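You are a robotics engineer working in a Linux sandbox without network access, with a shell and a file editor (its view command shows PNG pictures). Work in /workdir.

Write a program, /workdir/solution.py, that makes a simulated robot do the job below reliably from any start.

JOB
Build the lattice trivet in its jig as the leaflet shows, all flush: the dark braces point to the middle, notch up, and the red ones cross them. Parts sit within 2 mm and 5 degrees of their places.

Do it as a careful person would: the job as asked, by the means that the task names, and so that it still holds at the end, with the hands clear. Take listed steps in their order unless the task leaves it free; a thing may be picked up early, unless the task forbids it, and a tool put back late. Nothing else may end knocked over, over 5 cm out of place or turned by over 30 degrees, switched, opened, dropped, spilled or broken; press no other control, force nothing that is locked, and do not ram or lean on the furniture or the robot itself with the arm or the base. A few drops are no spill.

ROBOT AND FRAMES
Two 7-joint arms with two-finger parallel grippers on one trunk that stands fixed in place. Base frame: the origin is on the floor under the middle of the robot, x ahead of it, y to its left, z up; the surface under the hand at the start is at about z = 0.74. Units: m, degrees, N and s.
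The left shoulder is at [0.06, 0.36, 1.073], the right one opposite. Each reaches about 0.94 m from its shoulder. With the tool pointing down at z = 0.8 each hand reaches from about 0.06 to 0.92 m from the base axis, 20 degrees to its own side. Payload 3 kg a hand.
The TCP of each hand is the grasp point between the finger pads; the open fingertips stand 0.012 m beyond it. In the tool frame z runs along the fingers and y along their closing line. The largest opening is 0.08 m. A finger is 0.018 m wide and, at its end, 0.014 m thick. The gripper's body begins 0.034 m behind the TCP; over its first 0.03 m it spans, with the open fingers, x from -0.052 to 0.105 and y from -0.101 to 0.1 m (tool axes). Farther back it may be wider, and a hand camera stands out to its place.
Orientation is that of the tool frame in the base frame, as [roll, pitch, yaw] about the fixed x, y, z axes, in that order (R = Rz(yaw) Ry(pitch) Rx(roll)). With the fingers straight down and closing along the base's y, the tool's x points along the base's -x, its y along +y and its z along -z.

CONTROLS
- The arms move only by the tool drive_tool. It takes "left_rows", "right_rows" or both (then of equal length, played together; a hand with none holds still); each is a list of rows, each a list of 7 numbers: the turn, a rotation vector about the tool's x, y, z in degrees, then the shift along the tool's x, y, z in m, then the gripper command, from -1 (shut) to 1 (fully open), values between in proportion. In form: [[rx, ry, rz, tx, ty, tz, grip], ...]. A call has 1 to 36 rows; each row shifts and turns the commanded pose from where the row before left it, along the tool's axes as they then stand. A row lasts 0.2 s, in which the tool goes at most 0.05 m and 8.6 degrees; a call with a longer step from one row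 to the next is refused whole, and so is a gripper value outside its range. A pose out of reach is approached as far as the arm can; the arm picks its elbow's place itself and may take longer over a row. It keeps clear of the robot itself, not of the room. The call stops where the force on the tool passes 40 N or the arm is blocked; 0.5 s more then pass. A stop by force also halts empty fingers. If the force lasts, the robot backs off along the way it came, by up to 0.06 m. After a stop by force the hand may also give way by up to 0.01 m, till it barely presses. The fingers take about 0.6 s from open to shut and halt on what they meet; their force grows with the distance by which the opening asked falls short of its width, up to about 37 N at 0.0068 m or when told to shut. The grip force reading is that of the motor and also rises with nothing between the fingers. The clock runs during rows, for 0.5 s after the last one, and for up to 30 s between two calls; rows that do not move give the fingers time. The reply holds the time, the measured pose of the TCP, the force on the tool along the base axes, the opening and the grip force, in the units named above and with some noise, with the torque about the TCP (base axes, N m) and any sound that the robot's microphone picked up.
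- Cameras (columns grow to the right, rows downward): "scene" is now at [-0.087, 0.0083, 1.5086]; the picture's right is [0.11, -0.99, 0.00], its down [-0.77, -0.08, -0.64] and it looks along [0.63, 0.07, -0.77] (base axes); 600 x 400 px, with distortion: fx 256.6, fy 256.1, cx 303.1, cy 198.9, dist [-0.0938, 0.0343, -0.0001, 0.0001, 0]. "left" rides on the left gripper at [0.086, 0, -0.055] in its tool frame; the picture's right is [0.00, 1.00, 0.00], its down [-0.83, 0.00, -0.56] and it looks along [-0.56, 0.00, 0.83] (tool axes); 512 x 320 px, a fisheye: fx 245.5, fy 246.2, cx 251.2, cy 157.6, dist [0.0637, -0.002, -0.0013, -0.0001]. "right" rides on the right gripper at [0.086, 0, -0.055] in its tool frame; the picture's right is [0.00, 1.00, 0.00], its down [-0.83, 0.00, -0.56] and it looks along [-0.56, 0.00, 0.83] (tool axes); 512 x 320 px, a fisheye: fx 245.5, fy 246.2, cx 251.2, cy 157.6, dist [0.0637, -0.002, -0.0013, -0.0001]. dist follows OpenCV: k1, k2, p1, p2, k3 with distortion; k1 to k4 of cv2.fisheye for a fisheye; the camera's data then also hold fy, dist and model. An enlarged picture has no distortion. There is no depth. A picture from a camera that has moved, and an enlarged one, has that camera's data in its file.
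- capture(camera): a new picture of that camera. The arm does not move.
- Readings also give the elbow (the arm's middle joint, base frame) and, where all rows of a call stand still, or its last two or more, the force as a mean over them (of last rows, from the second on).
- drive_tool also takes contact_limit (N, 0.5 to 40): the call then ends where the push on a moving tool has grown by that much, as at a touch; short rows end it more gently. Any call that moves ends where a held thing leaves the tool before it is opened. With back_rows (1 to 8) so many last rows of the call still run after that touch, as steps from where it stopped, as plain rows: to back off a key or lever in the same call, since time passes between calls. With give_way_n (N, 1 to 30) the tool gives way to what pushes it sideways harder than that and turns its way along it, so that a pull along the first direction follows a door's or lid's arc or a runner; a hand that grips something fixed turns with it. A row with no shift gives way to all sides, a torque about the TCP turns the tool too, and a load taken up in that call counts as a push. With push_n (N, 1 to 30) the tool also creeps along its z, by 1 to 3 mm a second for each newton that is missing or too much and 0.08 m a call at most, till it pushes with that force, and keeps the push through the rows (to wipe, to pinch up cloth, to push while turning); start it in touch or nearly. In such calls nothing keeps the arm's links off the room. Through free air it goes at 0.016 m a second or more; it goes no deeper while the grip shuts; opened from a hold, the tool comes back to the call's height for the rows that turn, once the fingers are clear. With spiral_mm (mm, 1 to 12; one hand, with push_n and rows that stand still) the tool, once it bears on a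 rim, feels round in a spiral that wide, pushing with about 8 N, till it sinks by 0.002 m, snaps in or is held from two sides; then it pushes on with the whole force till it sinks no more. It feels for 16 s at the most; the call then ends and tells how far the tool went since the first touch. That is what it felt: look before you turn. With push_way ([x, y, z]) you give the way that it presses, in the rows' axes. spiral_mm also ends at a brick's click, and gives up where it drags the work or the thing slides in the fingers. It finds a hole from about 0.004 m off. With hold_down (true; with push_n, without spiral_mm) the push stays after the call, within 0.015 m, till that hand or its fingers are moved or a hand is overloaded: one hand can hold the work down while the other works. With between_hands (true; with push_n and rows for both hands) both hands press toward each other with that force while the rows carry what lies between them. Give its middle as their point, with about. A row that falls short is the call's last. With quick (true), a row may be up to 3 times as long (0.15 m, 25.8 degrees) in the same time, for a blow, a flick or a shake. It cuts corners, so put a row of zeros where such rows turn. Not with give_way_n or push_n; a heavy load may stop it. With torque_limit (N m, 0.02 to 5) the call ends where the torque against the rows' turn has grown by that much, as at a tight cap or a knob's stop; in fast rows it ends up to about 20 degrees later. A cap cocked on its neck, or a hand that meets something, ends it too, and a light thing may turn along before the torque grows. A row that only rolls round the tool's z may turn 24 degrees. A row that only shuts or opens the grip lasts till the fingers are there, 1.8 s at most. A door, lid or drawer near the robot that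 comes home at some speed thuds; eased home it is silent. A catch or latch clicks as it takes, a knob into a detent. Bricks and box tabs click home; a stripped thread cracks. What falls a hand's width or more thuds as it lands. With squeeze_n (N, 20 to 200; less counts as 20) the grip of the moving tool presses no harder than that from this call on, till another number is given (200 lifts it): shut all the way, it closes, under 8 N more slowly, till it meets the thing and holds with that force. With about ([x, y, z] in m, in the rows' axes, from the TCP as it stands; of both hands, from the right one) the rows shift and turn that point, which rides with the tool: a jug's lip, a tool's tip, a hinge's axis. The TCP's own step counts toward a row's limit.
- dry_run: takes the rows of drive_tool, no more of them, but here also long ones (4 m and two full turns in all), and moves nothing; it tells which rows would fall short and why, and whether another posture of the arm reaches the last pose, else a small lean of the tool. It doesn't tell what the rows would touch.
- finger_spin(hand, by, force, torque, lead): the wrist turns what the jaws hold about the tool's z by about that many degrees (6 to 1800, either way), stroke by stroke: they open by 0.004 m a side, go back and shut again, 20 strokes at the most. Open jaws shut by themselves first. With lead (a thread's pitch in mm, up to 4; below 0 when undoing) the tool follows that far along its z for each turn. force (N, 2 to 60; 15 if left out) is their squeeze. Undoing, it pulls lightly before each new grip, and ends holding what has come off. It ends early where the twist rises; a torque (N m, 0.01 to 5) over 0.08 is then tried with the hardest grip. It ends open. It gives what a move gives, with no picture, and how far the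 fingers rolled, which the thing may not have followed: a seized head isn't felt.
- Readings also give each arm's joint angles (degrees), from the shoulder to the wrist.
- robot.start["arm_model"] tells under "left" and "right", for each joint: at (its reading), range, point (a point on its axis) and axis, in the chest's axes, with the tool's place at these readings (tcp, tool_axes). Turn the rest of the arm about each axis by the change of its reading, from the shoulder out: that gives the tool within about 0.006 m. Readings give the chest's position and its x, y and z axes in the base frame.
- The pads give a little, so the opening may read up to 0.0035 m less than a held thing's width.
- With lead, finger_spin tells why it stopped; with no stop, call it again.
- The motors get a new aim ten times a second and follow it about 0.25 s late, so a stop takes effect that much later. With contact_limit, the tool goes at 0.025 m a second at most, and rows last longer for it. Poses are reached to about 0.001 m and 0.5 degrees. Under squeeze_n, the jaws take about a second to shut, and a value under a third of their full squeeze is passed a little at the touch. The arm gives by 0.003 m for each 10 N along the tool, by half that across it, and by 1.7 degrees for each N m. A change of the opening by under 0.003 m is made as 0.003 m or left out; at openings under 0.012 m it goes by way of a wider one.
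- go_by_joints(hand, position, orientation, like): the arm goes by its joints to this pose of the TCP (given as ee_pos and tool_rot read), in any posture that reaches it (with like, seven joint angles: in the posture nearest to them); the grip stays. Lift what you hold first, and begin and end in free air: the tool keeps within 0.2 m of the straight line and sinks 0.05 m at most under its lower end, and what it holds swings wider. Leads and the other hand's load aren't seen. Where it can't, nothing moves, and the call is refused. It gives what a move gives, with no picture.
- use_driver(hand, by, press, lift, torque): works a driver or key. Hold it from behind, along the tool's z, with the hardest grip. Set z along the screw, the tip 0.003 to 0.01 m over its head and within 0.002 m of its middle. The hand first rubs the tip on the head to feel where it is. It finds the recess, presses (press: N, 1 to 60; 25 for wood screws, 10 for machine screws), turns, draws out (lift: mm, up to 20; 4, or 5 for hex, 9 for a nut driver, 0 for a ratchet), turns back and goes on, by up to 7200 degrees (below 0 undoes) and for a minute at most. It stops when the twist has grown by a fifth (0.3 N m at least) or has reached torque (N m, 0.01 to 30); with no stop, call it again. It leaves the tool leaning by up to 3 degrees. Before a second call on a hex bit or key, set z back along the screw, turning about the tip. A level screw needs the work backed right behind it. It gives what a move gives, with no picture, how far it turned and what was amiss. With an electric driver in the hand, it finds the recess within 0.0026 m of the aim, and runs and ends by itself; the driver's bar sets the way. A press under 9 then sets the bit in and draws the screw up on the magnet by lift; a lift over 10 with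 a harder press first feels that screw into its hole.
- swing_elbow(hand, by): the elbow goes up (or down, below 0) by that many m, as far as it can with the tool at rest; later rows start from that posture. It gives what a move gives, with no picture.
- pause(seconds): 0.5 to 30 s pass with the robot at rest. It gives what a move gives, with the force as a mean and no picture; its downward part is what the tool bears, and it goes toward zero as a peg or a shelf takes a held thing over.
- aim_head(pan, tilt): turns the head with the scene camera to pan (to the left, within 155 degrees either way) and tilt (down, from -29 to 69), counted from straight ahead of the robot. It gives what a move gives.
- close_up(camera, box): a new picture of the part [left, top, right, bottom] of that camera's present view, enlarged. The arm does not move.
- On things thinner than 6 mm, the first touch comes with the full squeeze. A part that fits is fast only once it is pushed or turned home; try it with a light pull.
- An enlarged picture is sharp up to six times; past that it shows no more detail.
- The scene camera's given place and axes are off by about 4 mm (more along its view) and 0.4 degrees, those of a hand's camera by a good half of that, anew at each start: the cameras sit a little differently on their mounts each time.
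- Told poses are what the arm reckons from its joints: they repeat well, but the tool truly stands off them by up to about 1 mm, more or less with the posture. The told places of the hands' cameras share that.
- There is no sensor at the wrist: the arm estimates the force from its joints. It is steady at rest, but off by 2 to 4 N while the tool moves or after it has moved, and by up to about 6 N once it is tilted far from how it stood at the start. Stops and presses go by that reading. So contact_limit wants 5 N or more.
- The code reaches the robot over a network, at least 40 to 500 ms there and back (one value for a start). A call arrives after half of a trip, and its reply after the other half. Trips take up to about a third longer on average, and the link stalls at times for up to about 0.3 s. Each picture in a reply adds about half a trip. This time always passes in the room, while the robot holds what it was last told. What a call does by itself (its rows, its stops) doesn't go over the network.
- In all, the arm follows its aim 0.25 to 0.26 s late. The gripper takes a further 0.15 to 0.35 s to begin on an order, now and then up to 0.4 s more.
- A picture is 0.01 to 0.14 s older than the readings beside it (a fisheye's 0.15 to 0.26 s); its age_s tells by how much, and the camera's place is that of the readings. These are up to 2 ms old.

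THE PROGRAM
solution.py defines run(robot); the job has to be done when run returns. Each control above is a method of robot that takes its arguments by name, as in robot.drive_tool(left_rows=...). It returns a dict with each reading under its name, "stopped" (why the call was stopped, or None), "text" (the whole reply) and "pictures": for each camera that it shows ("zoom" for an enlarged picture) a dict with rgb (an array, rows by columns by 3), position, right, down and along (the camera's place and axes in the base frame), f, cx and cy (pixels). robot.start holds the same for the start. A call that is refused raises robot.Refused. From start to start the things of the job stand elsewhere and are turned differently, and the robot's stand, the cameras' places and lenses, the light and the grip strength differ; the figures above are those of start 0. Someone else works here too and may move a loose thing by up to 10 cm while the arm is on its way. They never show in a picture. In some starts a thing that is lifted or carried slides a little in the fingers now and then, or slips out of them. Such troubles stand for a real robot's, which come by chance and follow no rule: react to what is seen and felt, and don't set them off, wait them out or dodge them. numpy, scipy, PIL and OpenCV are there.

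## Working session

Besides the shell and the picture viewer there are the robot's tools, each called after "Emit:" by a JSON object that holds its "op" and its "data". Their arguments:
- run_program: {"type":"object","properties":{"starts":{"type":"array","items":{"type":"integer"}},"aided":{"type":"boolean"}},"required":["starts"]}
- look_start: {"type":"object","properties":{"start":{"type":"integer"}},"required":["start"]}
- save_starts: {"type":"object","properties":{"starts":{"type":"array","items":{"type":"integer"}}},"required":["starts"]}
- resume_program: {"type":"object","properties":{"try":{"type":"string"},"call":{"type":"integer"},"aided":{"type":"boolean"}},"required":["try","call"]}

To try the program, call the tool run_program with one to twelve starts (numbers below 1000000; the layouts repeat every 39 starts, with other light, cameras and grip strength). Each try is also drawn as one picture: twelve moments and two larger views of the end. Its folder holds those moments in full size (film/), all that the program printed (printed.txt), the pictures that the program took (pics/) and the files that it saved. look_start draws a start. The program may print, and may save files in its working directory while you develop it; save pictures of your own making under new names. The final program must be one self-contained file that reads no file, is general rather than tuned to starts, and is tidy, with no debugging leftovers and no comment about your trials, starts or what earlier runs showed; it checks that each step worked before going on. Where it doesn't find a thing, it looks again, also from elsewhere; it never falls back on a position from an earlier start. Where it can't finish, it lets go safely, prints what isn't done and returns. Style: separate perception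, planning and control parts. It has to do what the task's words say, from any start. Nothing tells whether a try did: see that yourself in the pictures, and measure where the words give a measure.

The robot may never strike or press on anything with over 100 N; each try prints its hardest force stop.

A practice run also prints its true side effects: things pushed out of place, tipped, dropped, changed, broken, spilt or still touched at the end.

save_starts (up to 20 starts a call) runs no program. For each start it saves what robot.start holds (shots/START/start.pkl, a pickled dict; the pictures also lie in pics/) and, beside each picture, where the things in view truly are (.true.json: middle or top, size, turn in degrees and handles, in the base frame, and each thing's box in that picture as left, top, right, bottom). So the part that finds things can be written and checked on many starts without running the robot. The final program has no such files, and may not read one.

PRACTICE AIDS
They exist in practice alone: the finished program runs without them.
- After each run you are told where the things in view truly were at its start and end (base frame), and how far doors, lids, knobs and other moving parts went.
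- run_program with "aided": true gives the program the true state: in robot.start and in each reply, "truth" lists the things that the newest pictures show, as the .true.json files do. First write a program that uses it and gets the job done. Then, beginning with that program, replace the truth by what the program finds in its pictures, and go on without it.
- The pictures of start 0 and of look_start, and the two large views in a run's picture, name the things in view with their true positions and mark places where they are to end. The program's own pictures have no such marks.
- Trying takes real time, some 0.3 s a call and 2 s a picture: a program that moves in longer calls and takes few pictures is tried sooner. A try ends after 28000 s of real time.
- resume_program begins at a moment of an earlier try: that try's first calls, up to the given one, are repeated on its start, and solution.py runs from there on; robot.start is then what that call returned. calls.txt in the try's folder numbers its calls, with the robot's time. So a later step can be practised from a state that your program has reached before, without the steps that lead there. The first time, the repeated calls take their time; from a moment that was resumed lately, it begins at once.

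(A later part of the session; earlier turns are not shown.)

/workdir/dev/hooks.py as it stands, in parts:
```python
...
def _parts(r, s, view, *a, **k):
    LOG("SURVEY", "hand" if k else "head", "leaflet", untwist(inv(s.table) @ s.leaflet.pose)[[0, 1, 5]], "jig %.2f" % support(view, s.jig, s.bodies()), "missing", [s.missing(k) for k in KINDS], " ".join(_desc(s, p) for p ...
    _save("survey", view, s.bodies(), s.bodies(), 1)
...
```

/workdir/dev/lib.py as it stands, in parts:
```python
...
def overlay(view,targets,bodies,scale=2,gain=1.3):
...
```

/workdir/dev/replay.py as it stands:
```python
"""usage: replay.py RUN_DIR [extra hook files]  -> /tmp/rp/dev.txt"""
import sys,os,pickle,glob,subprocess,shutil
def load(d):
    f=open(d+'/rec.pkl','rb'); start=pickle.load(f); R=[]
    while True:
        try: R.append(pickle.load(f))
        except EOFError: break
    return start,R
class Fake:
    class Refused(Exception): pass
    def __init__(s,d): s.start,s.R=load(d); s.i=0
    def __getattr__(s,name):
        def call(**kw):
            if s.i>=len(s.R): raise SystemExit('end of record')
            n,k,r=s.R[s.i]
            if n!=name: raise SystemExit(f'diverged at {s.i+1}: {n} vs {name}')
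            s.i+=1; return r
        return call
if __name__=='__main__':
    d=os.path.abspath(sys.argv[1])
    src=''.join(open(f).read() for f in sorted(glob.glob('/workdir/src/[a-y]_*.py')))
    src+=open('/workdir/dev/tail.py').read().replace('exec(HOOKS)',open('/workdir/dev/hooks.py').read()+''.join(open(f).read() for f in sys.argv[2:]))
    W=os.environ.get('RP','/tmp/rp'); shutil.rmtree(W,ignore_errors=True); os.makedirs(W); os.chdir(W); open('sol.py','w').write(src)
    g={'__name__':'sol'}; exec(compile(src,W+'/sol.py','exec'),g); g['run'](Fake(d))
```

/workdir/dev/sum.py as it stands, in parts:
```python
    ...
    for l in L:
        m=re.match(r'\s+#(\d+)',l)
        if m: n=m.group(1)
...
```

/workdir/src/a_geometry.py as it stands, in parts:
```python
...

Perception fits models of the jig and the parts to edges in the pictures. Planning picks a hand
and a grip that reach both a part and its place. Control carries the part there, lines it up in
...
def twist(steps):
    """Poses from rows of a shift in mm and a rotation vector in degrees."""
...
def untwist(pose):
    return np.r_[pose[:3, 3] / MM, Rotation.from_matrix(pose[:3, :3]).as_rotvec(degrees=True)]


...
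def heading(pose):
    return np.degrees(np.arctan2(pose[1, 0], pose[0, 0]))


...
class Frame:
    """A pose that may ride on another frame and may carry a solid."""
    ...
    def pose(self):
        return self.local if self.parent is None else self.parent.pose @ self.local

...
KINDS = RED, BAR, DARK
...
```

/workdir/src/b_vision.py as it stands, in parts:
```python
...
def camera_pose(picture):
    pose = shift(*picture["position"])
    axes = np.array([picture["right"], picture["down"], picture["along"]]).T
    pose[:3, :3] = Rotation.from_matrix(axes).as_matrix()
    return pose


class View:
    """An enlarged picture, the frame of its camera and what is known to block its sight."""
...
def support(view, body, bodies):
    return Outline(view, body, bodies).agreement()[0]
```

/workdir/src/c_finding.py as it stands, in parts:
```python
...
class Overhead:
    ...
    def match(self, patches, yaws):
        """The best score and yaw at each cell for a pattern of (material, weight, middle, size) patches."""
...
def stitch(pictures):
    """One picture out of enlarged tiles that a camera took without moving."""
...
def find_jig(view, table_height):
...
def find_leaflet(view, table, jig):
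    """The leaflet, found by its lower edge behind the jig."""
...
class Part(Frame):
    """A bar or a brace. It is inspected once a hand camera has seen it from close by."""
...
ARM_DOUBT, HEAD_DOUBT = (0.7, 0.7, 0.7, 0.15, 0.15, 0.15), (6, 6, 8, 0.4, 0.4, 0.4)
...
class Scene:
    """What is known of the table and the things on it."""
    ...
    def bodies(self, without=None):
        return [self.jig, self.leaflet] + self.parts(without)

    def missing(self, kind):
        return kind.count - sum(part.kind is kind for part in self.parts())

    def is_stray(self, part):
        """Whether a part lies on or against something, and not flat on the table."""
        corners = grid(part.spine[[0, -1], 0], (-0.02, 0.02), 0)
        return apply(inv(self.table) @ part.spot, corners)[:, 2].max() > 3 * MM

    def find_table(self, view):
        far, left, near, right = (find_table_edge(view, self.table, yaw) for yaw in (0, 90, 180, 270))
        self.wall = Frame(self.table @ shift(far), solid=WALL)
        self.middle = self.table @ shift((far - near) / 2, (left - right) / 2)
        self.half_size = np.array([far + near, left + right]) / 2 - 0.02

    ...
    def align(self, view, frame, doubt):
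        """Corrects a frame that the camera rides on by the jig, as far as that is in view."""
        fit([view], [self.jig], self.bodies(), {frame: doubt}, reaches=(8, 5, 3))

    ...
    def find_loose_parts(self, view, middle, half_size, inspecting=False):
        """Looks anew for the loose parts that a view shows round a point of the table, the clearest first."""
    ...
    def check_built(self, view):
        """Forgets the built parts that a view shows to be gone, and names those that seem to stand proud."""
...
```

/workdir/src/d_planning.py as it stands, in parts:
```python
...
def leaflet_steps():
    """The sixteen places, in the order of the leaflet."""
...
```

```bash
cd /workdir && wc -l src/*.py && cat > /tmp/ts.py <<'E'
import sys,re; sys.path.insert(0,'/workdir/dev')
from lib import *
from replay import load
def desc(s, p): return f"{p.kind.name[0]}{p.stance}{'!' if s.is_stray(p) else ''}{(p.pose[:3 if s.is_stray(p) else 2, 3] * 1e3).round().astype(int).tolist()}{round(heading(p.pose))}".replace(" ", "")
def heads(run):
    start,R=load(run); out=[]
    for i,(n,k,r) in enumerate(R):
        if n=='capture' and k['camera']=='scene': out.append((i+7,stitch([R[j][2]['pictures']['zoom'] for j in range(i+1,i+7)])))
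    return out
if __name__=='__main__':
  places=leaflet_steps()
  for k in sys.argv[1:]:
    run=f'/workdir/runs/018_start{k}'; L=open(run+'/dev.txt').read()
    jigs=[np.array(m.split(),float) for m in re.findall(r'CAL .* jig \[(.*?)\]',L)]; J=twist(np.mean(jigs,0))
    presses=[]; n=0
    for l in L.split('\n'):
        m=re.match(r'\s+#(\d+)',l)
        if m: n=int(m.group(1))
        if l.startswith('PLAN'): name=' '.join(l.split()[1:4])
        if 'PRESSED' in l and abs(float(l.split()[1]))<1.6: presses.append((n,name))
    err=np.eye(4); s=None
    for n,pic in heads(run)[:4]:
        view=View(pic,Frame(err,Frame(camera_pose(pic)))); t=time.time()
        if s is None:
            jig=find_jig(view,0.74); seen=jig.pose; jig.local=J; s=Scene(jig)
            view.camera.local = inv(view.camera.parent.pose) @ jig.pose @ inv(seen) @ view.camera.pose
            s.find_table(view); s.leaflet=find_leaflet(view,s.table,jig)
        s.built={p.name:Part(p.kind,p.pose,s.lattice) for p in places if any(m<n and nm==p.name for m,nm in presses)}
        s.align(view,view.camera,HEAD_DOUBT); err=view.camera.local
        s.find_table(view); s.leaflet=find_leaflet(view,s.table,s.jig); s.find_loose_parts(view,s.middle,s.half_size)
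        print(k,n,'%.0fs'%(time.time()-t),'err',untwist(err).round(1),'table',(s.half_size*1e3).round(),'leaf',untwist(inv(s.table)@s.leaflet.pose)[[0,1,5]].round(1),'jig %.2f'%support(view,s.jig,s.bodies()),[s.missing(q) for q in KINDS])
        print('    ',' '.join(desc(s,p)+'(%.2f)'%support(view,p,s.bodies()) for p in s.loose))
        if s.built: print('     built',np.array([support(view,p,s.bodies()) for p in s.built.values()]).round(2),len(s.built),s.check_built(view),len(s.built))
        Image.fromarray(overlay(view,s.bodies(),s.bodies(),1)).save(f'/tmp/sv{k}_{n}.png')
E
OMP_NUM_THREADS=1 python3 /tmp/ts.py 2 5 6 > /tmp/a.log 2>&1 & OMP_NUM_THREADS=1 python3 /tmp/ts.py 3 7 > /tmp/b.log 2>&1; wait; cat /tmp/a.log /tmp/b.log | cut -c1-480
```

```text
  171 src/a_geometry.py
  196 src/b_vision.py
  329 src/c_finding.py
  357 src/d_planning.py
  190 src/e_control.py
  491 src/f_builder.py
 1734 total
2 10 7s err [-0.5  1.4 -6.2 -0.3  0.2 -0.4] table [372. 583.] leaf [155.   91.2   2.6] jig 0.95 [0, 0, 0]
     r180[692,372]-1(0.98) r180[595,417]14(0.97) r180[442,349]27(0.97) r180[747,429]-28(0.97) b180[623,337]4(0.80) b0[523,-218]-68(0.86) b180[597,198]-4(0.81) b180[606,261]0(0.78) b180[552,295]2(0.80) b0[419,-89]-89(0.94) b0[886,-304]-73(0.89) b0[638,-249]82(0.95) d0[689,-454]13(0.94) d0[713,-135]-81(0.92) d0[745,-228]-19(0.95) d0[758,-301]-15(0.96)
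2 47 7s err [-1.2  1.5 -6.2 -0.3  0.3 -0.4] table [372. 583.] leaf [155.   91.1   2.6] jig 0.95 [0, 0, 0]
     r180[595,416]14(0.97) r180[692,371]-1(0.98) r180[442,349]27(0.98) r180[747,429]-28(0.97) b0[523,-218]-68(0.88) b180[623,337]4(0.79) b180[597,198]-4(0.81) b180[606,261]0(0.77) b180[552,295]2(0.81) b0[419,-89]-89(0.93) b0[886,-304]-73(0.88) b0[638,-249]82(0.96) d0[689,-454]13(0.96) d0[713,-135]-81(0.94) d0[745,-228]-19(0.96) d0[757,-301]-15(0.96)
2 155 8s err [-1.2  0.8 -6.5 -0.4  0.3 -0.4] table [372. 583.] leaf [154.9  91.2   2.6] jig 0.95 [0, 0, 0]
     r180[595,416]14(0.97) r180[692,372]-1(0.98) r180[442,349]27(0.98) r180[746,429]-28(0.97) b180[597,198]-4(0.83) b180[623,337]4(0.79) b180[552,295]2(0.82) b0[886,-304]-73(0.89) d0[689,-454]13(0.95) d0[713,-135]-81(0.95) d0[746,-228]-19(0.95) d0[757,-301]-15(0.95) b180[606,261]0(0.75)
     built [0.93 0.91 0.93] 3 [] 3
2 177 8s err [-1.5  0.6 -6.7 -0.4  0.3 -0.4] table [373. 583.] leaf [154.9  91.1   2.6] jig 0.95 [0, 0, 0]
     r180[595,417]14(0.97) r180[692,372]-1(0.98) r180[442,349]27(0.98) r180[746,429]-28(0.98) b180[597,198]-4(0.83) b180[606,261]0(0.76) b180[552,295]2(0.78) b0[886,-304]-73(0.90) d0[689,-454]13(0.94) d0[713,-135]-81(0.91) d0[746,-229]-19(0.96) d0[758,-301]-15(0.95) b180[623,337]4(0.75)
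     built [0.93 0.9  0.93] 3 [] 3
5 10 8s err [-0.6 -1.3 10.9  0.1  0.  -0.3] table [373. 583.] leaf [152.8  48.6   2.4] jig 0.95 [0, 0, 0]
     r180[820,410]9(0.98) r180[679,454]11(0.98) r180[620,386]-14(0.97) r180[723,391]-18(0.99) b180[728,346]0(0.78) b180[730,286]1(0.87) b0[450,-204]87(0.97) b180[734,250]0(0.83) b180[693,217]5(0.95) b0[720,-253]87(0.96) b0[661,-243]77(0.96) b0[613,-106]-3(0.90) d0[786,-395]-77(0.95) d0[792,-161]62(0.95) d0[861,-201]78(0.98) d0[852,-278]-24(0.93)
5 117 7s err [-1.5 -2.3 10.7  0.   0.1 -0.3] table [372. 583.] leaf [156.1  48.6   2.1] jig 0.95 [0, 0, 0]
     r180[820,410]9(0.98) r180[679,454]11(0.98) r180[620,387]-14(0.97) r180[723,391]-18(0.99) b180[728,346]1(0.78) b180[730,285]1(0.85) b180[735,250]0(0.84) b180[693,217]5(0.97) b0[719,-253]87(0.95) b0![692,-127,763]87(0.88) d0[786,-395]-77(0.96) d0[792,-161]62(0.96) d0[861,-201]78(0.98) d0[852,-278]-24(0.93)
     built [0.96 0.97] 2 [] 2
6 10 8s err [-0.1  2.  -1.9 -0.1  0.1 -0.2] table [372. 583.] leaf [163.4 -76.7   0.3] jig 0.94 [0, 0, 0]
     r180[643,456]12(0.97) r180[479,378]5(0.96) r180[824,390]1(0.97) r180[683,381]-5(0.98) b180[613,339]-6(0.83) b180[528,245]-1(0.79) b180[697,296]-2(0.76) b0[653,-263]-88(0.95) b180[624,190]1(0.94) b0[609,-272]-85(0.93) b0[568,-261]87(0.90) b0[477,-242]78(0.94) d0[688,-174]-92(0.97) d0[720,-298]85(0.96) d0[722,-187]83(0.97) d0[878,-287]15(0.89)
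6 220 5s err [ 0.5  2.4 -0.8 -0.1  0.1 -0.3] table [372. 583.] leaf [163.5 -76.3   0.4] jig 0.92 [0, 0, 0]
     r180[643,456]12(0.97) r180[823,390]1(0.97) r180[479,378]5(0.95) r180[683,381]-5(0.98) b180[632,190]1(0.92) d0[720,-297]85(0.96) d0[688,-173]-92(0.97) d0[722,-186]83(0.97) d0[878,-286]15(0.89)
     built [0.95 0.93 0.93 0.89 0.91 0.92 0.62] 7 [] 7
6 266 8s err [ 0.4  3.3  0.2 -0.   0.1 -0.3] table [372. 582.] leaf [163.6 -76.5   0.4] jig 0.90 [0, 1, 0]
     r180[479,377]5(0.95) r180[643,456]12(0.97) r180[823,389]1(0.97) r180[683,381]-5(0.97) d0[720,-297]85(0.96) d0[688,-173]88(0.96) d0[722,-186]83(0.97) d0[878,-286]15(0.89)
     built [0.93 0.93 0.94 0.94 0.94 0.95 0.66] 7 [] 7
6 276 8s err [ 0.5  3.6  0.4 -0.   0.1 -0.3] table [372. 582.] leaf [163.6 -76.5   0.4] jig 0.89 [0, 1, 0]
     r180[643,456]12(0.97) r180[479,377]5(0.97) r180[823,389]1(0.97) r180[683,381]-5(0.97) d0[720,-297]85(0.96) d0[688,-173]88(0.96) d0[722,-186]83(0.97) d0[878,-286]15(0.89)
     built [0.93 0.93 0.94 0.94 0.94 0.95 0.66] 7 [] 7
3 10 10s err [ 0.  -1.1 -2.   0.1 -0.  -0.1] table [372. 583.] leaf [169.1 -77.6  -0.2] jig 0.96 [0, 0, 0]
     r180[797,299]-7(0.99) r180[657,382]2(0.99) r180[598,327]-9(0.99) r180[531,402]-10(0.97) b180[617,193]4(0.96) b180[624,244]-4(0.76) b180[576,152]-4(0.81) b0[640,-300]85(0.92) b0[439,-30]75(0.92) b0[480,-367]60(0.92) b0[857,-427]55(0.89) d0[726,-256]-78(0.97) d0[686,-257]-89(0.97) d0[706,-366]-91(0.97) d0[742,-381]-76(0.97) b180[628,281]-2(0.74)
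3 238 8s err [ 1.   0.2 -0.2  0.2 -0.1 -0.1] table [373. 582.] leaf [168.9 -77.6  -0.3] jig 0.93 [0, 1, 0]
     r180[598,327]-9(0.99) r180[657,381]2(0.99) r180[797,299]-7(0.98) r180[531,402]-10(0.97) b180[617,193]4(0.95) d0[726,-255]-78(0.97) d0[686,-257]-89(0.94) d0[706,-365]-91(0.97) d0[741,-380]-76(0.97)
     built [0.95 0.96 0.96 0.96 0.97 0.93] 6 [] 6
3 266 8s err [ 1.2  0.4 -0.2  0.2 -0.1 -0.1] table [376. 582.] leaf [168.9 -77.5  -0.3] jig 0.94 [0, 1, 0]
     r180[598,327]-9(0.98) r180[797,299]-7(0.98) r180[657,381]2(0.99) r180[531,402]-10(0.96) b0[436,-68]-90(0.83) d0[726,-255]-78(0.97) d0[686,-257]-89(0.94) d0[706,-365]-91(0.97) d0[741,-380]-76(0.97)
     built [0.95 0.96 0.96 0.96 0.97 0.94] 6 [] 6
3 377 7s err [ 0.4  1.3  0.9  0.2 -0.  -0.1] table [372. 580.] leaf [169.4 -78.   -0.2] jig 0.92 [0, 1, 0]
     r180[797,299]-7(0.98) r180[657,380]2(0.98) r180[598,326]-9(0.99) r180[531,401]-10(0.96) d0[726,-255]-78(0.95)
     built [0.91 0.94 0.93 0.95 0.93 0.8  0.6  0.94 0.81 0.88] 10 [] 10
7 10 10s err [  0.4  -2.8 -10.1  -0.1  -0.3   0.1] table [375. 583.] leaf [168.8 -19.4   1.4] jig 0.96 [0, 0, 0]
     r180[858,434]37(0.96) r180[570,281]0(0.98) r180[683,374]-5(0.98) r180[637,436]-22(0.98) b0[631,-213]-70(0.89) b0[526,-187]-85(0.93) b180[774,291]8(0.90) b180[673,223]-1(0.77) b180[735,250]0(0.78) b0[713,-346]-84(0.93) b0[755,-246]-90(0.94) d0[916,-274]-61(0.94) d0[832,-189]65(0.97) d0[783,-233]86(0.98) d0[778,-426]35(0.97) b180[719,335]2(0.74)
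7 85 9s err [  1.2  -4.8 -10.7  -0.2  -0.3   0.1] table [373. 583.] leaf [168.2 -19.3   1.3] jig 0.96 [0, 0, 0]
     r180[858,434]37(0.96) r180[570,281]0(0.98) r180[683,374]-5(0.98) r180[637,436]-22(0.98) b0[631,-216]-69(0.88) b180[774,291]8(0.92) b180[673,223]-1(0.79) b180[735,250]0(0.78) b0[713,-346]-84(0.91) b0[754,-246]-90(0.94) d0[915,-274]-61(0.94) d0[832,-189]65(0.97) d0[782,-233]86(0.98) d0[778,-426]36(0.97) b180[719,335]2(0.75)
     built [0.95] 1 [] 1
7 190 8s err [  1.6  -5.4 -11.1  -0.3  -0.4   0.1] table [373. 583.] leaf [168.2 -19.3   1.3] jig 0.95 [0, 0, 0]
     r180[858,434]37(0.97) r180[570,281]0(0.98) r180[683,375]-5(0.98) r180[637,436]-22(0.98) b180[774,291]8(0.93) b180[673,223]-1(0.80) b180[734,251]0(0.79) d0[915,-274]-61(0.94) d0[778,-426]36(0.97) d0[832,-189]65(0.97) d0[783,-233]86(0.97) b180[719,336]2(0.73)
     built [0.95 0.95 0.92 0.94] 4 [] 4
7 272 8s err [ 2.4 -4.1 -8.9 -0.2 -0.4  0.1] table [373. 582.] leaf [168.1 -18.9   1.4] jig 0.93 [0, 0, 0]
     r180[858,434]37(0.96) r180[570,281]0(0.98) r180[682,374]-5(0.98) r180[637,436]-22(0.98) d0[915,-273]-61(0.94) d0[832,-189]65(0.97) d0[778,-425]36(0.96) d0[783,-232]86(0.96) b180[719,335]2(0.71)
     built [0.97 0.96 0.94 0.92 0.94 0.95 0.69] 7 [] 7
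```

```bash
cd /workdir; ls; wc -l src/*.py; cat src/a_geometry.py src/b_vision.py
```

```text
data
dev
pics
runs
shots
solution.py
src
src_018
start0
  171 src/a_geometry.py
  196 src/b_vision.py
  329 src/c_finding.py
  357 src/d_planning.py
  190 src/e_control.py
  491 src/f_builder.py
 1734 total
"""Builds the lattice trivet in its jig.

Perception fits models of the jig and the parts to edges in the pictures. Planning picks a hand
and a grip that reach both a part and its place. Control carries the part there, lines it up in
the hand camera, seats it and checks it. Lengths are in m and angles in degrees; poses are 4 x 4.
"""
import contextlib
import itertools
from collections import namedtuple

import cv2
import numpy as np
from numpy.linalg import inv, norm
from scipy import ndimage
from scipy.spatial import ConvexHull
from scipy.spatial.transform import Rotation

# ------------------------------------------------------------------------------------------------
# Geometry and models
# ------------------------------------------------------------------------------------------------

MM = 1e-3


def shift(x=0.0, y=0.0, z=0.0):
    pose = np.eye(4)
    pose[:3, 3] = x, y, z
    return pose


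def turn(roll=0.0, pitch=0.0, yaw=0.0):
    pose = np.eye(4)
    pose[:3, :3] = Rotation.from_euler("xyz", [roll, pitch, yaw], degrees=True).as_matrix()
    return pose


def twist(steps):
    """Poses from rows of a shift in mm and a rotation vector in degrees."""
    steps = np.asarray(steps, float)
    poses = np.tile(np.eye(4), steps.shape[:-1] + (1, 1))
    poses[..., :3, 3] = steps[..., :3] * MM
    poses[..., :3, :3] = Rotation.from_rotvec(steps[..., 3:], degrees=True).as_matrix()
    return poses


def untwist(pose):
    return np.r_[pose[:3, 3] / MM, Rotation.from_matrix(pose[:3, :3]).as_rotvec(degrees=True)]


def apply(pose, points):
    """Points moved by a pose, or by each of a stack of poses."""
    points = np.asarray(points, float)
    moved = points @ np.swapaxes(pose[..., :3, :3], -1, -2)
    return moved + (pose[:3, 3] if pose.ndim == 2 else pose[:, None, :3, 3])


def heading(pose):
    return np.degrees(np.arctan2(pose[1, 0], pose[0, 0]))


def grid(*axes):
    return np.array(list(itertools.product(*[np.atleast_1d(axis) for axis in axes])), float)


def span(half, step):
    return np.arange(-round(half / step), round(half / step) + 1) * step


def nudges(x=0, y=0, z=0, roll=0, pitch=0, yaw=0):
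    """The poses for every combination of these shifts (mm) and turns."""
    return twist(grid(x, y, z, roll, pitch, yaw))


class Solid:
    """A shape made of convex pieces, each a material and its corners in mm."""

    def __init__(self, pieces):
        self.materials = [material for material, _ in pieces]
        self.corners = [np.array(corners) * MM for _, corners in pieces]
        hulls = [ConvexHull(corners) for corners in self.corners]
        planes = [np.unique(hull.equations.round(7), axis=0) for hull in hulls]
        most = max(map(len, planes))
        self.planes = np.array([np.resize(piece, (most, 4)) for piece in planes])
        # A face that other pieces of its material stand over, as in a notch, gets half the light.
        alike = [np.vstack([corners for material, corners in pieces if material == own]) for own in self.materials]
        self.light = np.array([1 - 0.5 * (corners * MM @ piece[:, :3].T + piece[:, 3] > MM).any(0)
                               for corners, piece in zip(alike, self.planes)])
        self.edges = np.array([
            hull.points[np.delete(hull.simplices[face], corner)]
            for hull in hulls for (face, corner), other in np.ndenumerate(hull.neighbors)
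            if face < other and hull.equations[face, :3] @ hull.equations[other, :3] < 0.999])
        self.low, self.high = self.edges.min((0, 1)), self.edges.max((0, 1))

    def distance(self, points):
        """How far the points lie outside the shape; never more than the true distance."""
        sides = np.einsum("...k,pqk->...pq", points, self.planes[..., :3]) + self.planes[..., 3]
        return sides.max(-1).min(-1)


class Frame:
    """A pose that may ride on another frame and may carry a solid."""

    def __init__(self, local, parent=None, solid=None):
        self.local, self.parent, self.solid = local, parent, solid

    @property
    def pose(self):
        return self.local if self.parent is None else self.parent.pose @ self.local

    def rides_on(self, other):
        return self is other or (self.parent is not None and self.parent.rides_on(other))


# Sizes in mm. A part has its origin in its middle, x along its length and z toward its notches.
HEIGHT, PITCH, NOTCH_DEPTH, RAIL_HEIGHT, BASE_HEIGHT = 17.0, 62.0, 8.6, 7.0, 12.0
LINES = np.array([-1.5, -0.5, 0.5, 1.5]) * PITCH
FINGERTIP = 12.2
TABLE_HEIGHT = 0.74


def notch_wall(x, side, half_width):
    """Corners of a notch's chamfered wall at x, with the wood on the given side of it."""
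    top, sides = HEIGHT / 2, (-half_width, half_width)
    return np.vstack([grid(x, sides, (top - NOTCH_DEPTH, top - 1.6)), grid(x + side, sides, top)])


def bar_solid():
    top, bed, sides = HEIGHT / 2, HEIGHT / 2 - NOTCH_DEPTH, (-4, 4)
    starts = [grid(-113, sides, (bed, top))] + [notch_wall(x + 4.2, 1, 4) for x in LINES]
    ends = [notch_wall(x - 4.2, -1, 4) for x in LINES] + [grid(113, sides, (bed, top))]
    teeth = [np.vstack(tooth) for tooth in zip(starts, ends)]
    return Solid([("pale", piece) for piece in [grid((-113, 113), sides, (-top, bed))] + teeth])


def brace_solid(material):
    top, bed, sides = HEIGHT / 2, HEIGHT / 2 - NOTCH_DEPTH, (-3.5, 3.5)
    half = np.vstack([notch_wall(3.7, 1, 3.5), grid(3.7, sides, -top), grid(34.2, sides, (-top, top)),
                      grid(36.4, 0, (-top, top)), grid(37.7, 0, (1.4 - top, top - 1.4))])
    pieces = [half, half * [-1, 1, 1], grid((-3.7, 3.7), sides, (-top, bed))]
    return Solid([(material, piece) for piece in pieces])


def jig_solid():
    """The jig has its origin in the middle of its floor and its rails along x."""
    pieces = [("blue", grid((-124, 124), (-132, 132), (-BASE_HEIGHT, 0)))]
    teeth = zip(np.r_[-120, LINES + 4.6], np.r_[LINES - 4.6, 120])
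    rail = [grid(tooth, (102, 113.6), (0, RAIL_HEIGHT)) for tooth in teeth]
    rail.append(grid((-120, 120), (113.6, 130), (0, RAIL_HEIGHT)))
    return Solid(pieces + [("rail", piece * [1, side, 1]) for piece in rail for side in (1, -1)])


def fingers_solid(opening):
    """The room that the two fingers and the palm take up, in the tool frame."""
    y = opening / MM / 2
    pad = grid((-10.5, 10.5), (y, y + 16), (-11, FINGERTIP + 1))
    stem = np.vstack([grid((-11, 11), (y, y + 17), -9), grid((-13, 13), (y, y + 28), -40)])
    palm = grid((-22, 22), (-100, 100), (-70, -33))
    return Solid([(None, palm)] + [(None, piece * [1, side, 1]) for piece in (pad, stem) for side in (1, -1)])


NOTCH_UP, NOTCH_DOWN = 0, 180
Kind = namedtuple("Kind", "name count colour solid length width stances")
BAR = Kind("bar", 8, "pale", bar_solid(), 226 * MM, 8 * MM, (NOTCH_UP, NOTCH_DOWN))
DARK = Kind("dark brace", 4, "dark", brace_solid("dark"), 75.4 * MM, 7 * MM, (NOTCH_UP,))
RED = Kind("red brace", 4, "red", brace_solid("red"), 75.4 * MM, 7 * MM, (NOTCH_DOWN,))
KINDS = RED, BAR, DARK
JIG = jig_solid()
# The leaflet is a board that leans back over a flat foot; its origin is the middle of its lower edge.
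LEAFLET = Solid([("paper", np.vstack([grid((0, 3), (-211, 211), 0), grid((153, 156), (-211, 211), 255)])),
                 (None, grid((3, 195), (-211, 211), (0, 2)))])
WALL = Solid([(None, grid((0, 100), (-1000, 1000), (0, 1000)))])


# ------------------------------------------------------------------------------------------------
# Perception: fitting models to the edges in pictures
# ------------------------------------------------------------------------------------------------

# Colours are compared as tones: log brightness and two weighted log colour ratios.
TONE = np.array([[1 / 3, 1 / 3, 1 / 3], [2.0, -2.0, 0.0], [1.0, 1.0, -2.0]]).T
BLACK_LEVEL = 8.0
COLOURS = {"table": (85, 85, 87), "pale": (165, 150, 115), "rail": (165, 120, 80), "blue": (80, 105, 130),
           "dark": (72, 46, 34), "red": (130, 42, 42), "paper": (195, 193, 195), None: (np.nan,) * 3}
TONES = {name: np.log(np.add(rgb, BLACK_LEVEL) / np.add(COLOURS["table"], BLACK_LEVEL)) @ TONE
         for name, rgb in COLOURS.items()}
SIDE_SHADE = -0.6


def lookup(image, pixels, outside=0.0):
    flat = pixels.reshape(-1, 2).astype(np.float32)
    table = np.resize(flat, (len(flat) // 1024 + 1, 1024, 2))
    values = cv2.remap(image, table, None, cv2.INTER_LINEAR, borderValue=(outside,) * 4)
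    return values.reshape(-1, *image.shape[2:])[:len(flat)].reshape(pixels.shape[:-1] + image.shape[2:])


def camera_pose(picture):
    pose = shift(*picture["position"])
    axes = np.array([picture["right"], picture["down"], picture["along"]]).T
    pose[:3, :3] = Rotation.from_matrix(axes).as_matrix()
    return pose


class View:
    """An enlarged picture, the frame of its camera and what is known to block its sight."""

    def __init__(self, picture, camera, blockers=()):
        self.rgb = picture["rgb"].astype(np.float32) + BLACK_LEVEL
        self.focal, self.centre = picture["f"], np.array([picture["cx"], picture["cy"]])
        self.camera, self.blockers = camera, list(blockers)
        self._tones = {}

    def project(self, points):
        local = apply(inv(self.camera.pose), points)
        return self.focal * local[..., :2] / np.maximum(local[..., 2:], 1e-3) + self.centre

    def shows(self, pixels, margin=0):
        size = np.array(self.rgb.shape[1::-1])
        return ((pixels >= margin) & (pixels <= size - 1 - margin)).all(-1)

    def covers(self, part):
        """The share of a part's length that lies in the picture and is not blocked."""
        pixels = self.project(apply(part.pose, part.spine))
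        return np.mean(self.shows(pixels, 4) & np.isinf(self.render(pixels, [])[0]))

    def tones(self, blur):
        if blur not in self._tones:
            self._tones[blur] = (np.log(cv2.GaussianBlur(self.rgb, (0, 0), blur)) @ TONE).astype(np.float32)
        return self._tones[blur]

    def render(self, pixels, bodies):
        """The depth and the tone that the bodies, on a grey table, would have at these pixels."""
        depth, tone = np.full(len(pixels), np.inf), np.zeros((len(pixels), 3))
        rays = np.c_[(pixels - self.centre) / self.focal, np.ones(len(pixels))]
        for body in bodies + self.blockers:
            solid, seen_from = body.solid, inv(body.pose) @ self.camera.pose
            origin, ways = seen_from[:3, 3], rays @ seen_from[:3, :3].T + 1e-12
            walls = (np.array([solid.low, solid.high])[:, None] - origin) / ways
            near = np.flatnonzero(walls.min(0).max(1) <= walls.max(0).min(1))
            slope = np.einsum("nk,pqk->npq", ways[near], solid.planes[..., :3])
            reach = -(solid.planes[..., :3] @ origin + solid.planes[..., 3]) / slope
            entries = np.where(slope < 0, reach, -np.inf)
            entry, leave = entries.max(2), np.where(slope > 0, reach, np.inf).min(2)
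            entry[(entry > leave) | (entry < 0)] = np.inf
            hit = np.flatnonzero(entry.min(1) < depth[near])
            piece = entry[hit].argmin(1)
            face = piece, entries[hit, piece].argmax(1)
            upward = solid.planes[face][:, :3] @ body.pose[2, :3] * solid.light[face]
            depth[near[hit]] = entry[hit, piece]
            tone[near[hit]] = np.array([TONES[material] for material in solid.materials])[piece]
            tone[near[hit], 0] += SIDE_SHADE * (1 - np.maximum(upward, 0))
        return depth, tone


class Outline:
    """Points on those edges of a body that a view should show, with the change of tone across."""

    def __init__(self, view, body, bodies, spacing=5):
        self.view, self.body = view, body
        edges = body.solid.edges
        ahead = apply(inv(view.camera.pose) @ body.pose, edges)[..., 2]
        size = norm(edges[:, 1] - edges[:, 0], axis=1) * view.focal / np.maximum(ahead.mean(1), 0.05)
        counts = np.ceil(size / spacing).astype(int)
        edge = np.repeat(np.arange(len(edges)), counts)
        share = np.concatenate([(np.arange(count) + 0.5) / count for count in counts])
        along = edges[edge, 1] - edges[edge, 0]
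        points = edges[edge, 0] + share[:, None] * along
        pixels = view.project(apply(body.pose, points))
        tangent = view.project(apply(body.pose, points + along * 1e-3)) - pixels
        across = tangent[:, ::-1] * [1, -1] / (norm(tangent, axis=1, keepdims=True) + 1e-12)
        inside = np.flatnonzero(view.shows(pixels, 6) & (norm(tangent, axis=1) > 3e-3))
        probes = pixels[inside] + np.multiply.outer([-2.5, -0.5, 0.5, 2.5], across[inside])
        depth, tone = view.render(probes.reshape(-1, 2), bodies)
        depth, tone = depth.reshape(4, -1), tone.reshape(4, -1, 3)
        own_depth = apply(inv(view.camera.pose) @ body.pose, points[inside])[:, 2]
        change = tone[2] - tone[1]
        clear = ((depth[1:3].min(0) > own_depth * (1 - 3 / view.focal)) & (norm(change, axis=1) > 0.3)
                 & (norm(tone[0] - tone[1], axis=1) < 0.2) & (norm(tone[3] - tone[2], axis=1) < 0.2))
        keep = inside[clear]
        self.points, self.across = points[keep], across[keep]
        self.change = change[clear] / norm(change[clear], axis=1, keepdims=True)
        # Points on one edge share their errors, so a long edge counts less than its length.
        self.weight = 1 / np.sqrt(1 + np.bincount(edge[keep], minlength=len(edges))[edge[keep]] / 3)

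    def pixels(self):
        return self.view.project(apply(self.body.pose, self.points))

    def measure(self, reach):
        """For each point, how many pixels away the matching edge lies, and how clear that is (0 to 1)."""
        offsets = span(reach + 3.5, 0.5)
        line = self.pixels()[:, None] + offsets[:, None] * self.across[:, None]
        along = (self.across[:, ::-1] * [1, -1])[:, None]
        # The power undoes most of the camera's gamma, which would shift each edge toward its dark side.
        light = sum(lookup(self.view.rgb, line + k * along, 90.0) ** 1.5 for k in (-1.5, 0, 1.5))
        slope = ndimage.gaussian_filter1d(light, 2.0, axis=1, order=1) * 2 / 1.5
        slope /= ndimage.uniform_filter1d(light, 41, axis=1, mode="nearest")
        match = np.einsum("nok,nk->no", slope @ TONE, self.change)
        before, middle, after = match[:, 5:-7], match[:, 6:-6], match[:, 7:-5]
        clarity = np.clip((middle - 0.015) / 0.05, 0, 1) * (middle >= before) * (middle > after)
        nearness = np.exp(-0.5 * (offsets[6:-6] / reach) ** 2)
        best = np.arange(len(match)), (clarity * np.sqrt(np.abs(middle)) * nearness).argmax(1)
        bend = np.minimum(before[best] - 2 * middle[best] + after[best], -1e-9)
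        fraction = np.clip(0.5 * (before[best] - after[best]) / bend, -1, 1)
        return offsets[6:-6][best[1]] + 0.5 * fraction, clarity[best]

    def agreement(self):
        """The share of the outline that the picture bears out, and how much its crosswise edges speak for it."""
        if len(self.points) < 6:
            return 0.0, 0.0
        offset, clarity = self.measure(2.0)
        borne_out = np.minimum(2 * clarity, 1) * np.exp(-(offset / 1.3) ** 2)
        lengthwise = self.view.project(apply(self.body.pose, self.points + [MM, 0, 0])) - self.pixels()
        crosswise = np.abs((lengthwise * self.across).sum(1)) > 0.6 * norm(lengthwise, axis=1)
        return np.average(borne_out, weights=self.weight), (borne_out - 0.25) @ (self.weight * crosswise)

    def slopes(self, frame):
        """How many pixels each point moves across its edge for each mm and degree of a frame."""
        view = self.view
        sign = int(self.body.rides_on(frame)) - int(view.camera.rides_on(frame))
        to_camera = inv(view.camera.pose) @ frame.pose
        local = apply(inv(frame.pose) @ self.body.pose, self.points)
        seen = apply(to_camera, local)
        way = np.c_[self.across, -(self.across * seen[:, :2]).sum(1) / seen[:, 2]] * view.focal / seen[:, 2:]
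        way = way @ to_camera[:3, :3]
        return sign * np.c_[way * MM, np.radians(np.cross(local, way))]


def search(view, body, bodies, frame, steps, blur=1.5):
    """Moves the frame that a body rides on by that one of the steps which suits the picture best."""
    outline = Outline(view, body, bodies, spacing=8)
    if len(outline.points) < 6:
        return
    tones = view.tones(blur)
    pixels = view.project(apply(frame.pose @ steps @ inv(frame.pose) @ body.pose, outline.points))
    rise = lookup(tones, pixels + blur * outline.across) - lookup(tones, pixels - blur * outline.across)
    match = np.einsum("snk,nk->sn", rise, outline.change) * view.shows(pixels, 2 * blur)
    frame.local = frame.local @ steps[(np.tanh(match / 0.3) @ outline.weight).argmax()]


def fit(views, targets, bodies, doubts, reaches=(5, 3, 2)):
    """Adjusts frames until the edges of the targets lie on those in the views.

    doubts gives, for each frame that may move, how far it may be off: three lengths in mm and three
    angles. A tuple of frames moves as one. Edges are sought within each of the reaches (pixels) in turn.
    """
    groups = [key if isinstance(key, tuple) else (key,) for key in doubts]
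    starts = {frame: frame.local for group in groups for frame in group}
    scale = np.concatenate([np.asarray(doubt, float) for doubt in doubts.values()])
    state = np.zeros(len(scale))
    for reach in reaches:
        outlines = [Outline(view, target, bodies) for view in views for target in targets]
        outlines = [outline for outline in outlines if len(outline.points)]
        if not outlines:
            return
        offset, clarity = np.hstack([outline.measure(reach) for outline in outlines])
        slopes = np.block([[sum(map(outline.slopes, group)) for group in groups] for outline in outlines]) * scale
        weight = clarity * np.concatenate([outline.weight for outline in outlines]) / 0.5 ** 2
        step = np.zeros(len(scale))
        for width in np.geomspace(2 * reach, reach / 2, 8):
            weighted = slopes.T * weight / (1 + ((offset - slopes @ step) / width) ** 2) ** 2
            step = np.linalg.solve(weighted @ slopes + np.eye(len(scale)), weighted @ offset - state)
        state += step
        for group, change in zip(groups, (state * scale).reshape(-1, 6)):
            for frame in group:
                frame.local = starts[frame] @ twist(change)


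def support(view, body, bodies):
    return Outline(view, body, bodies).agreement()[0]
```

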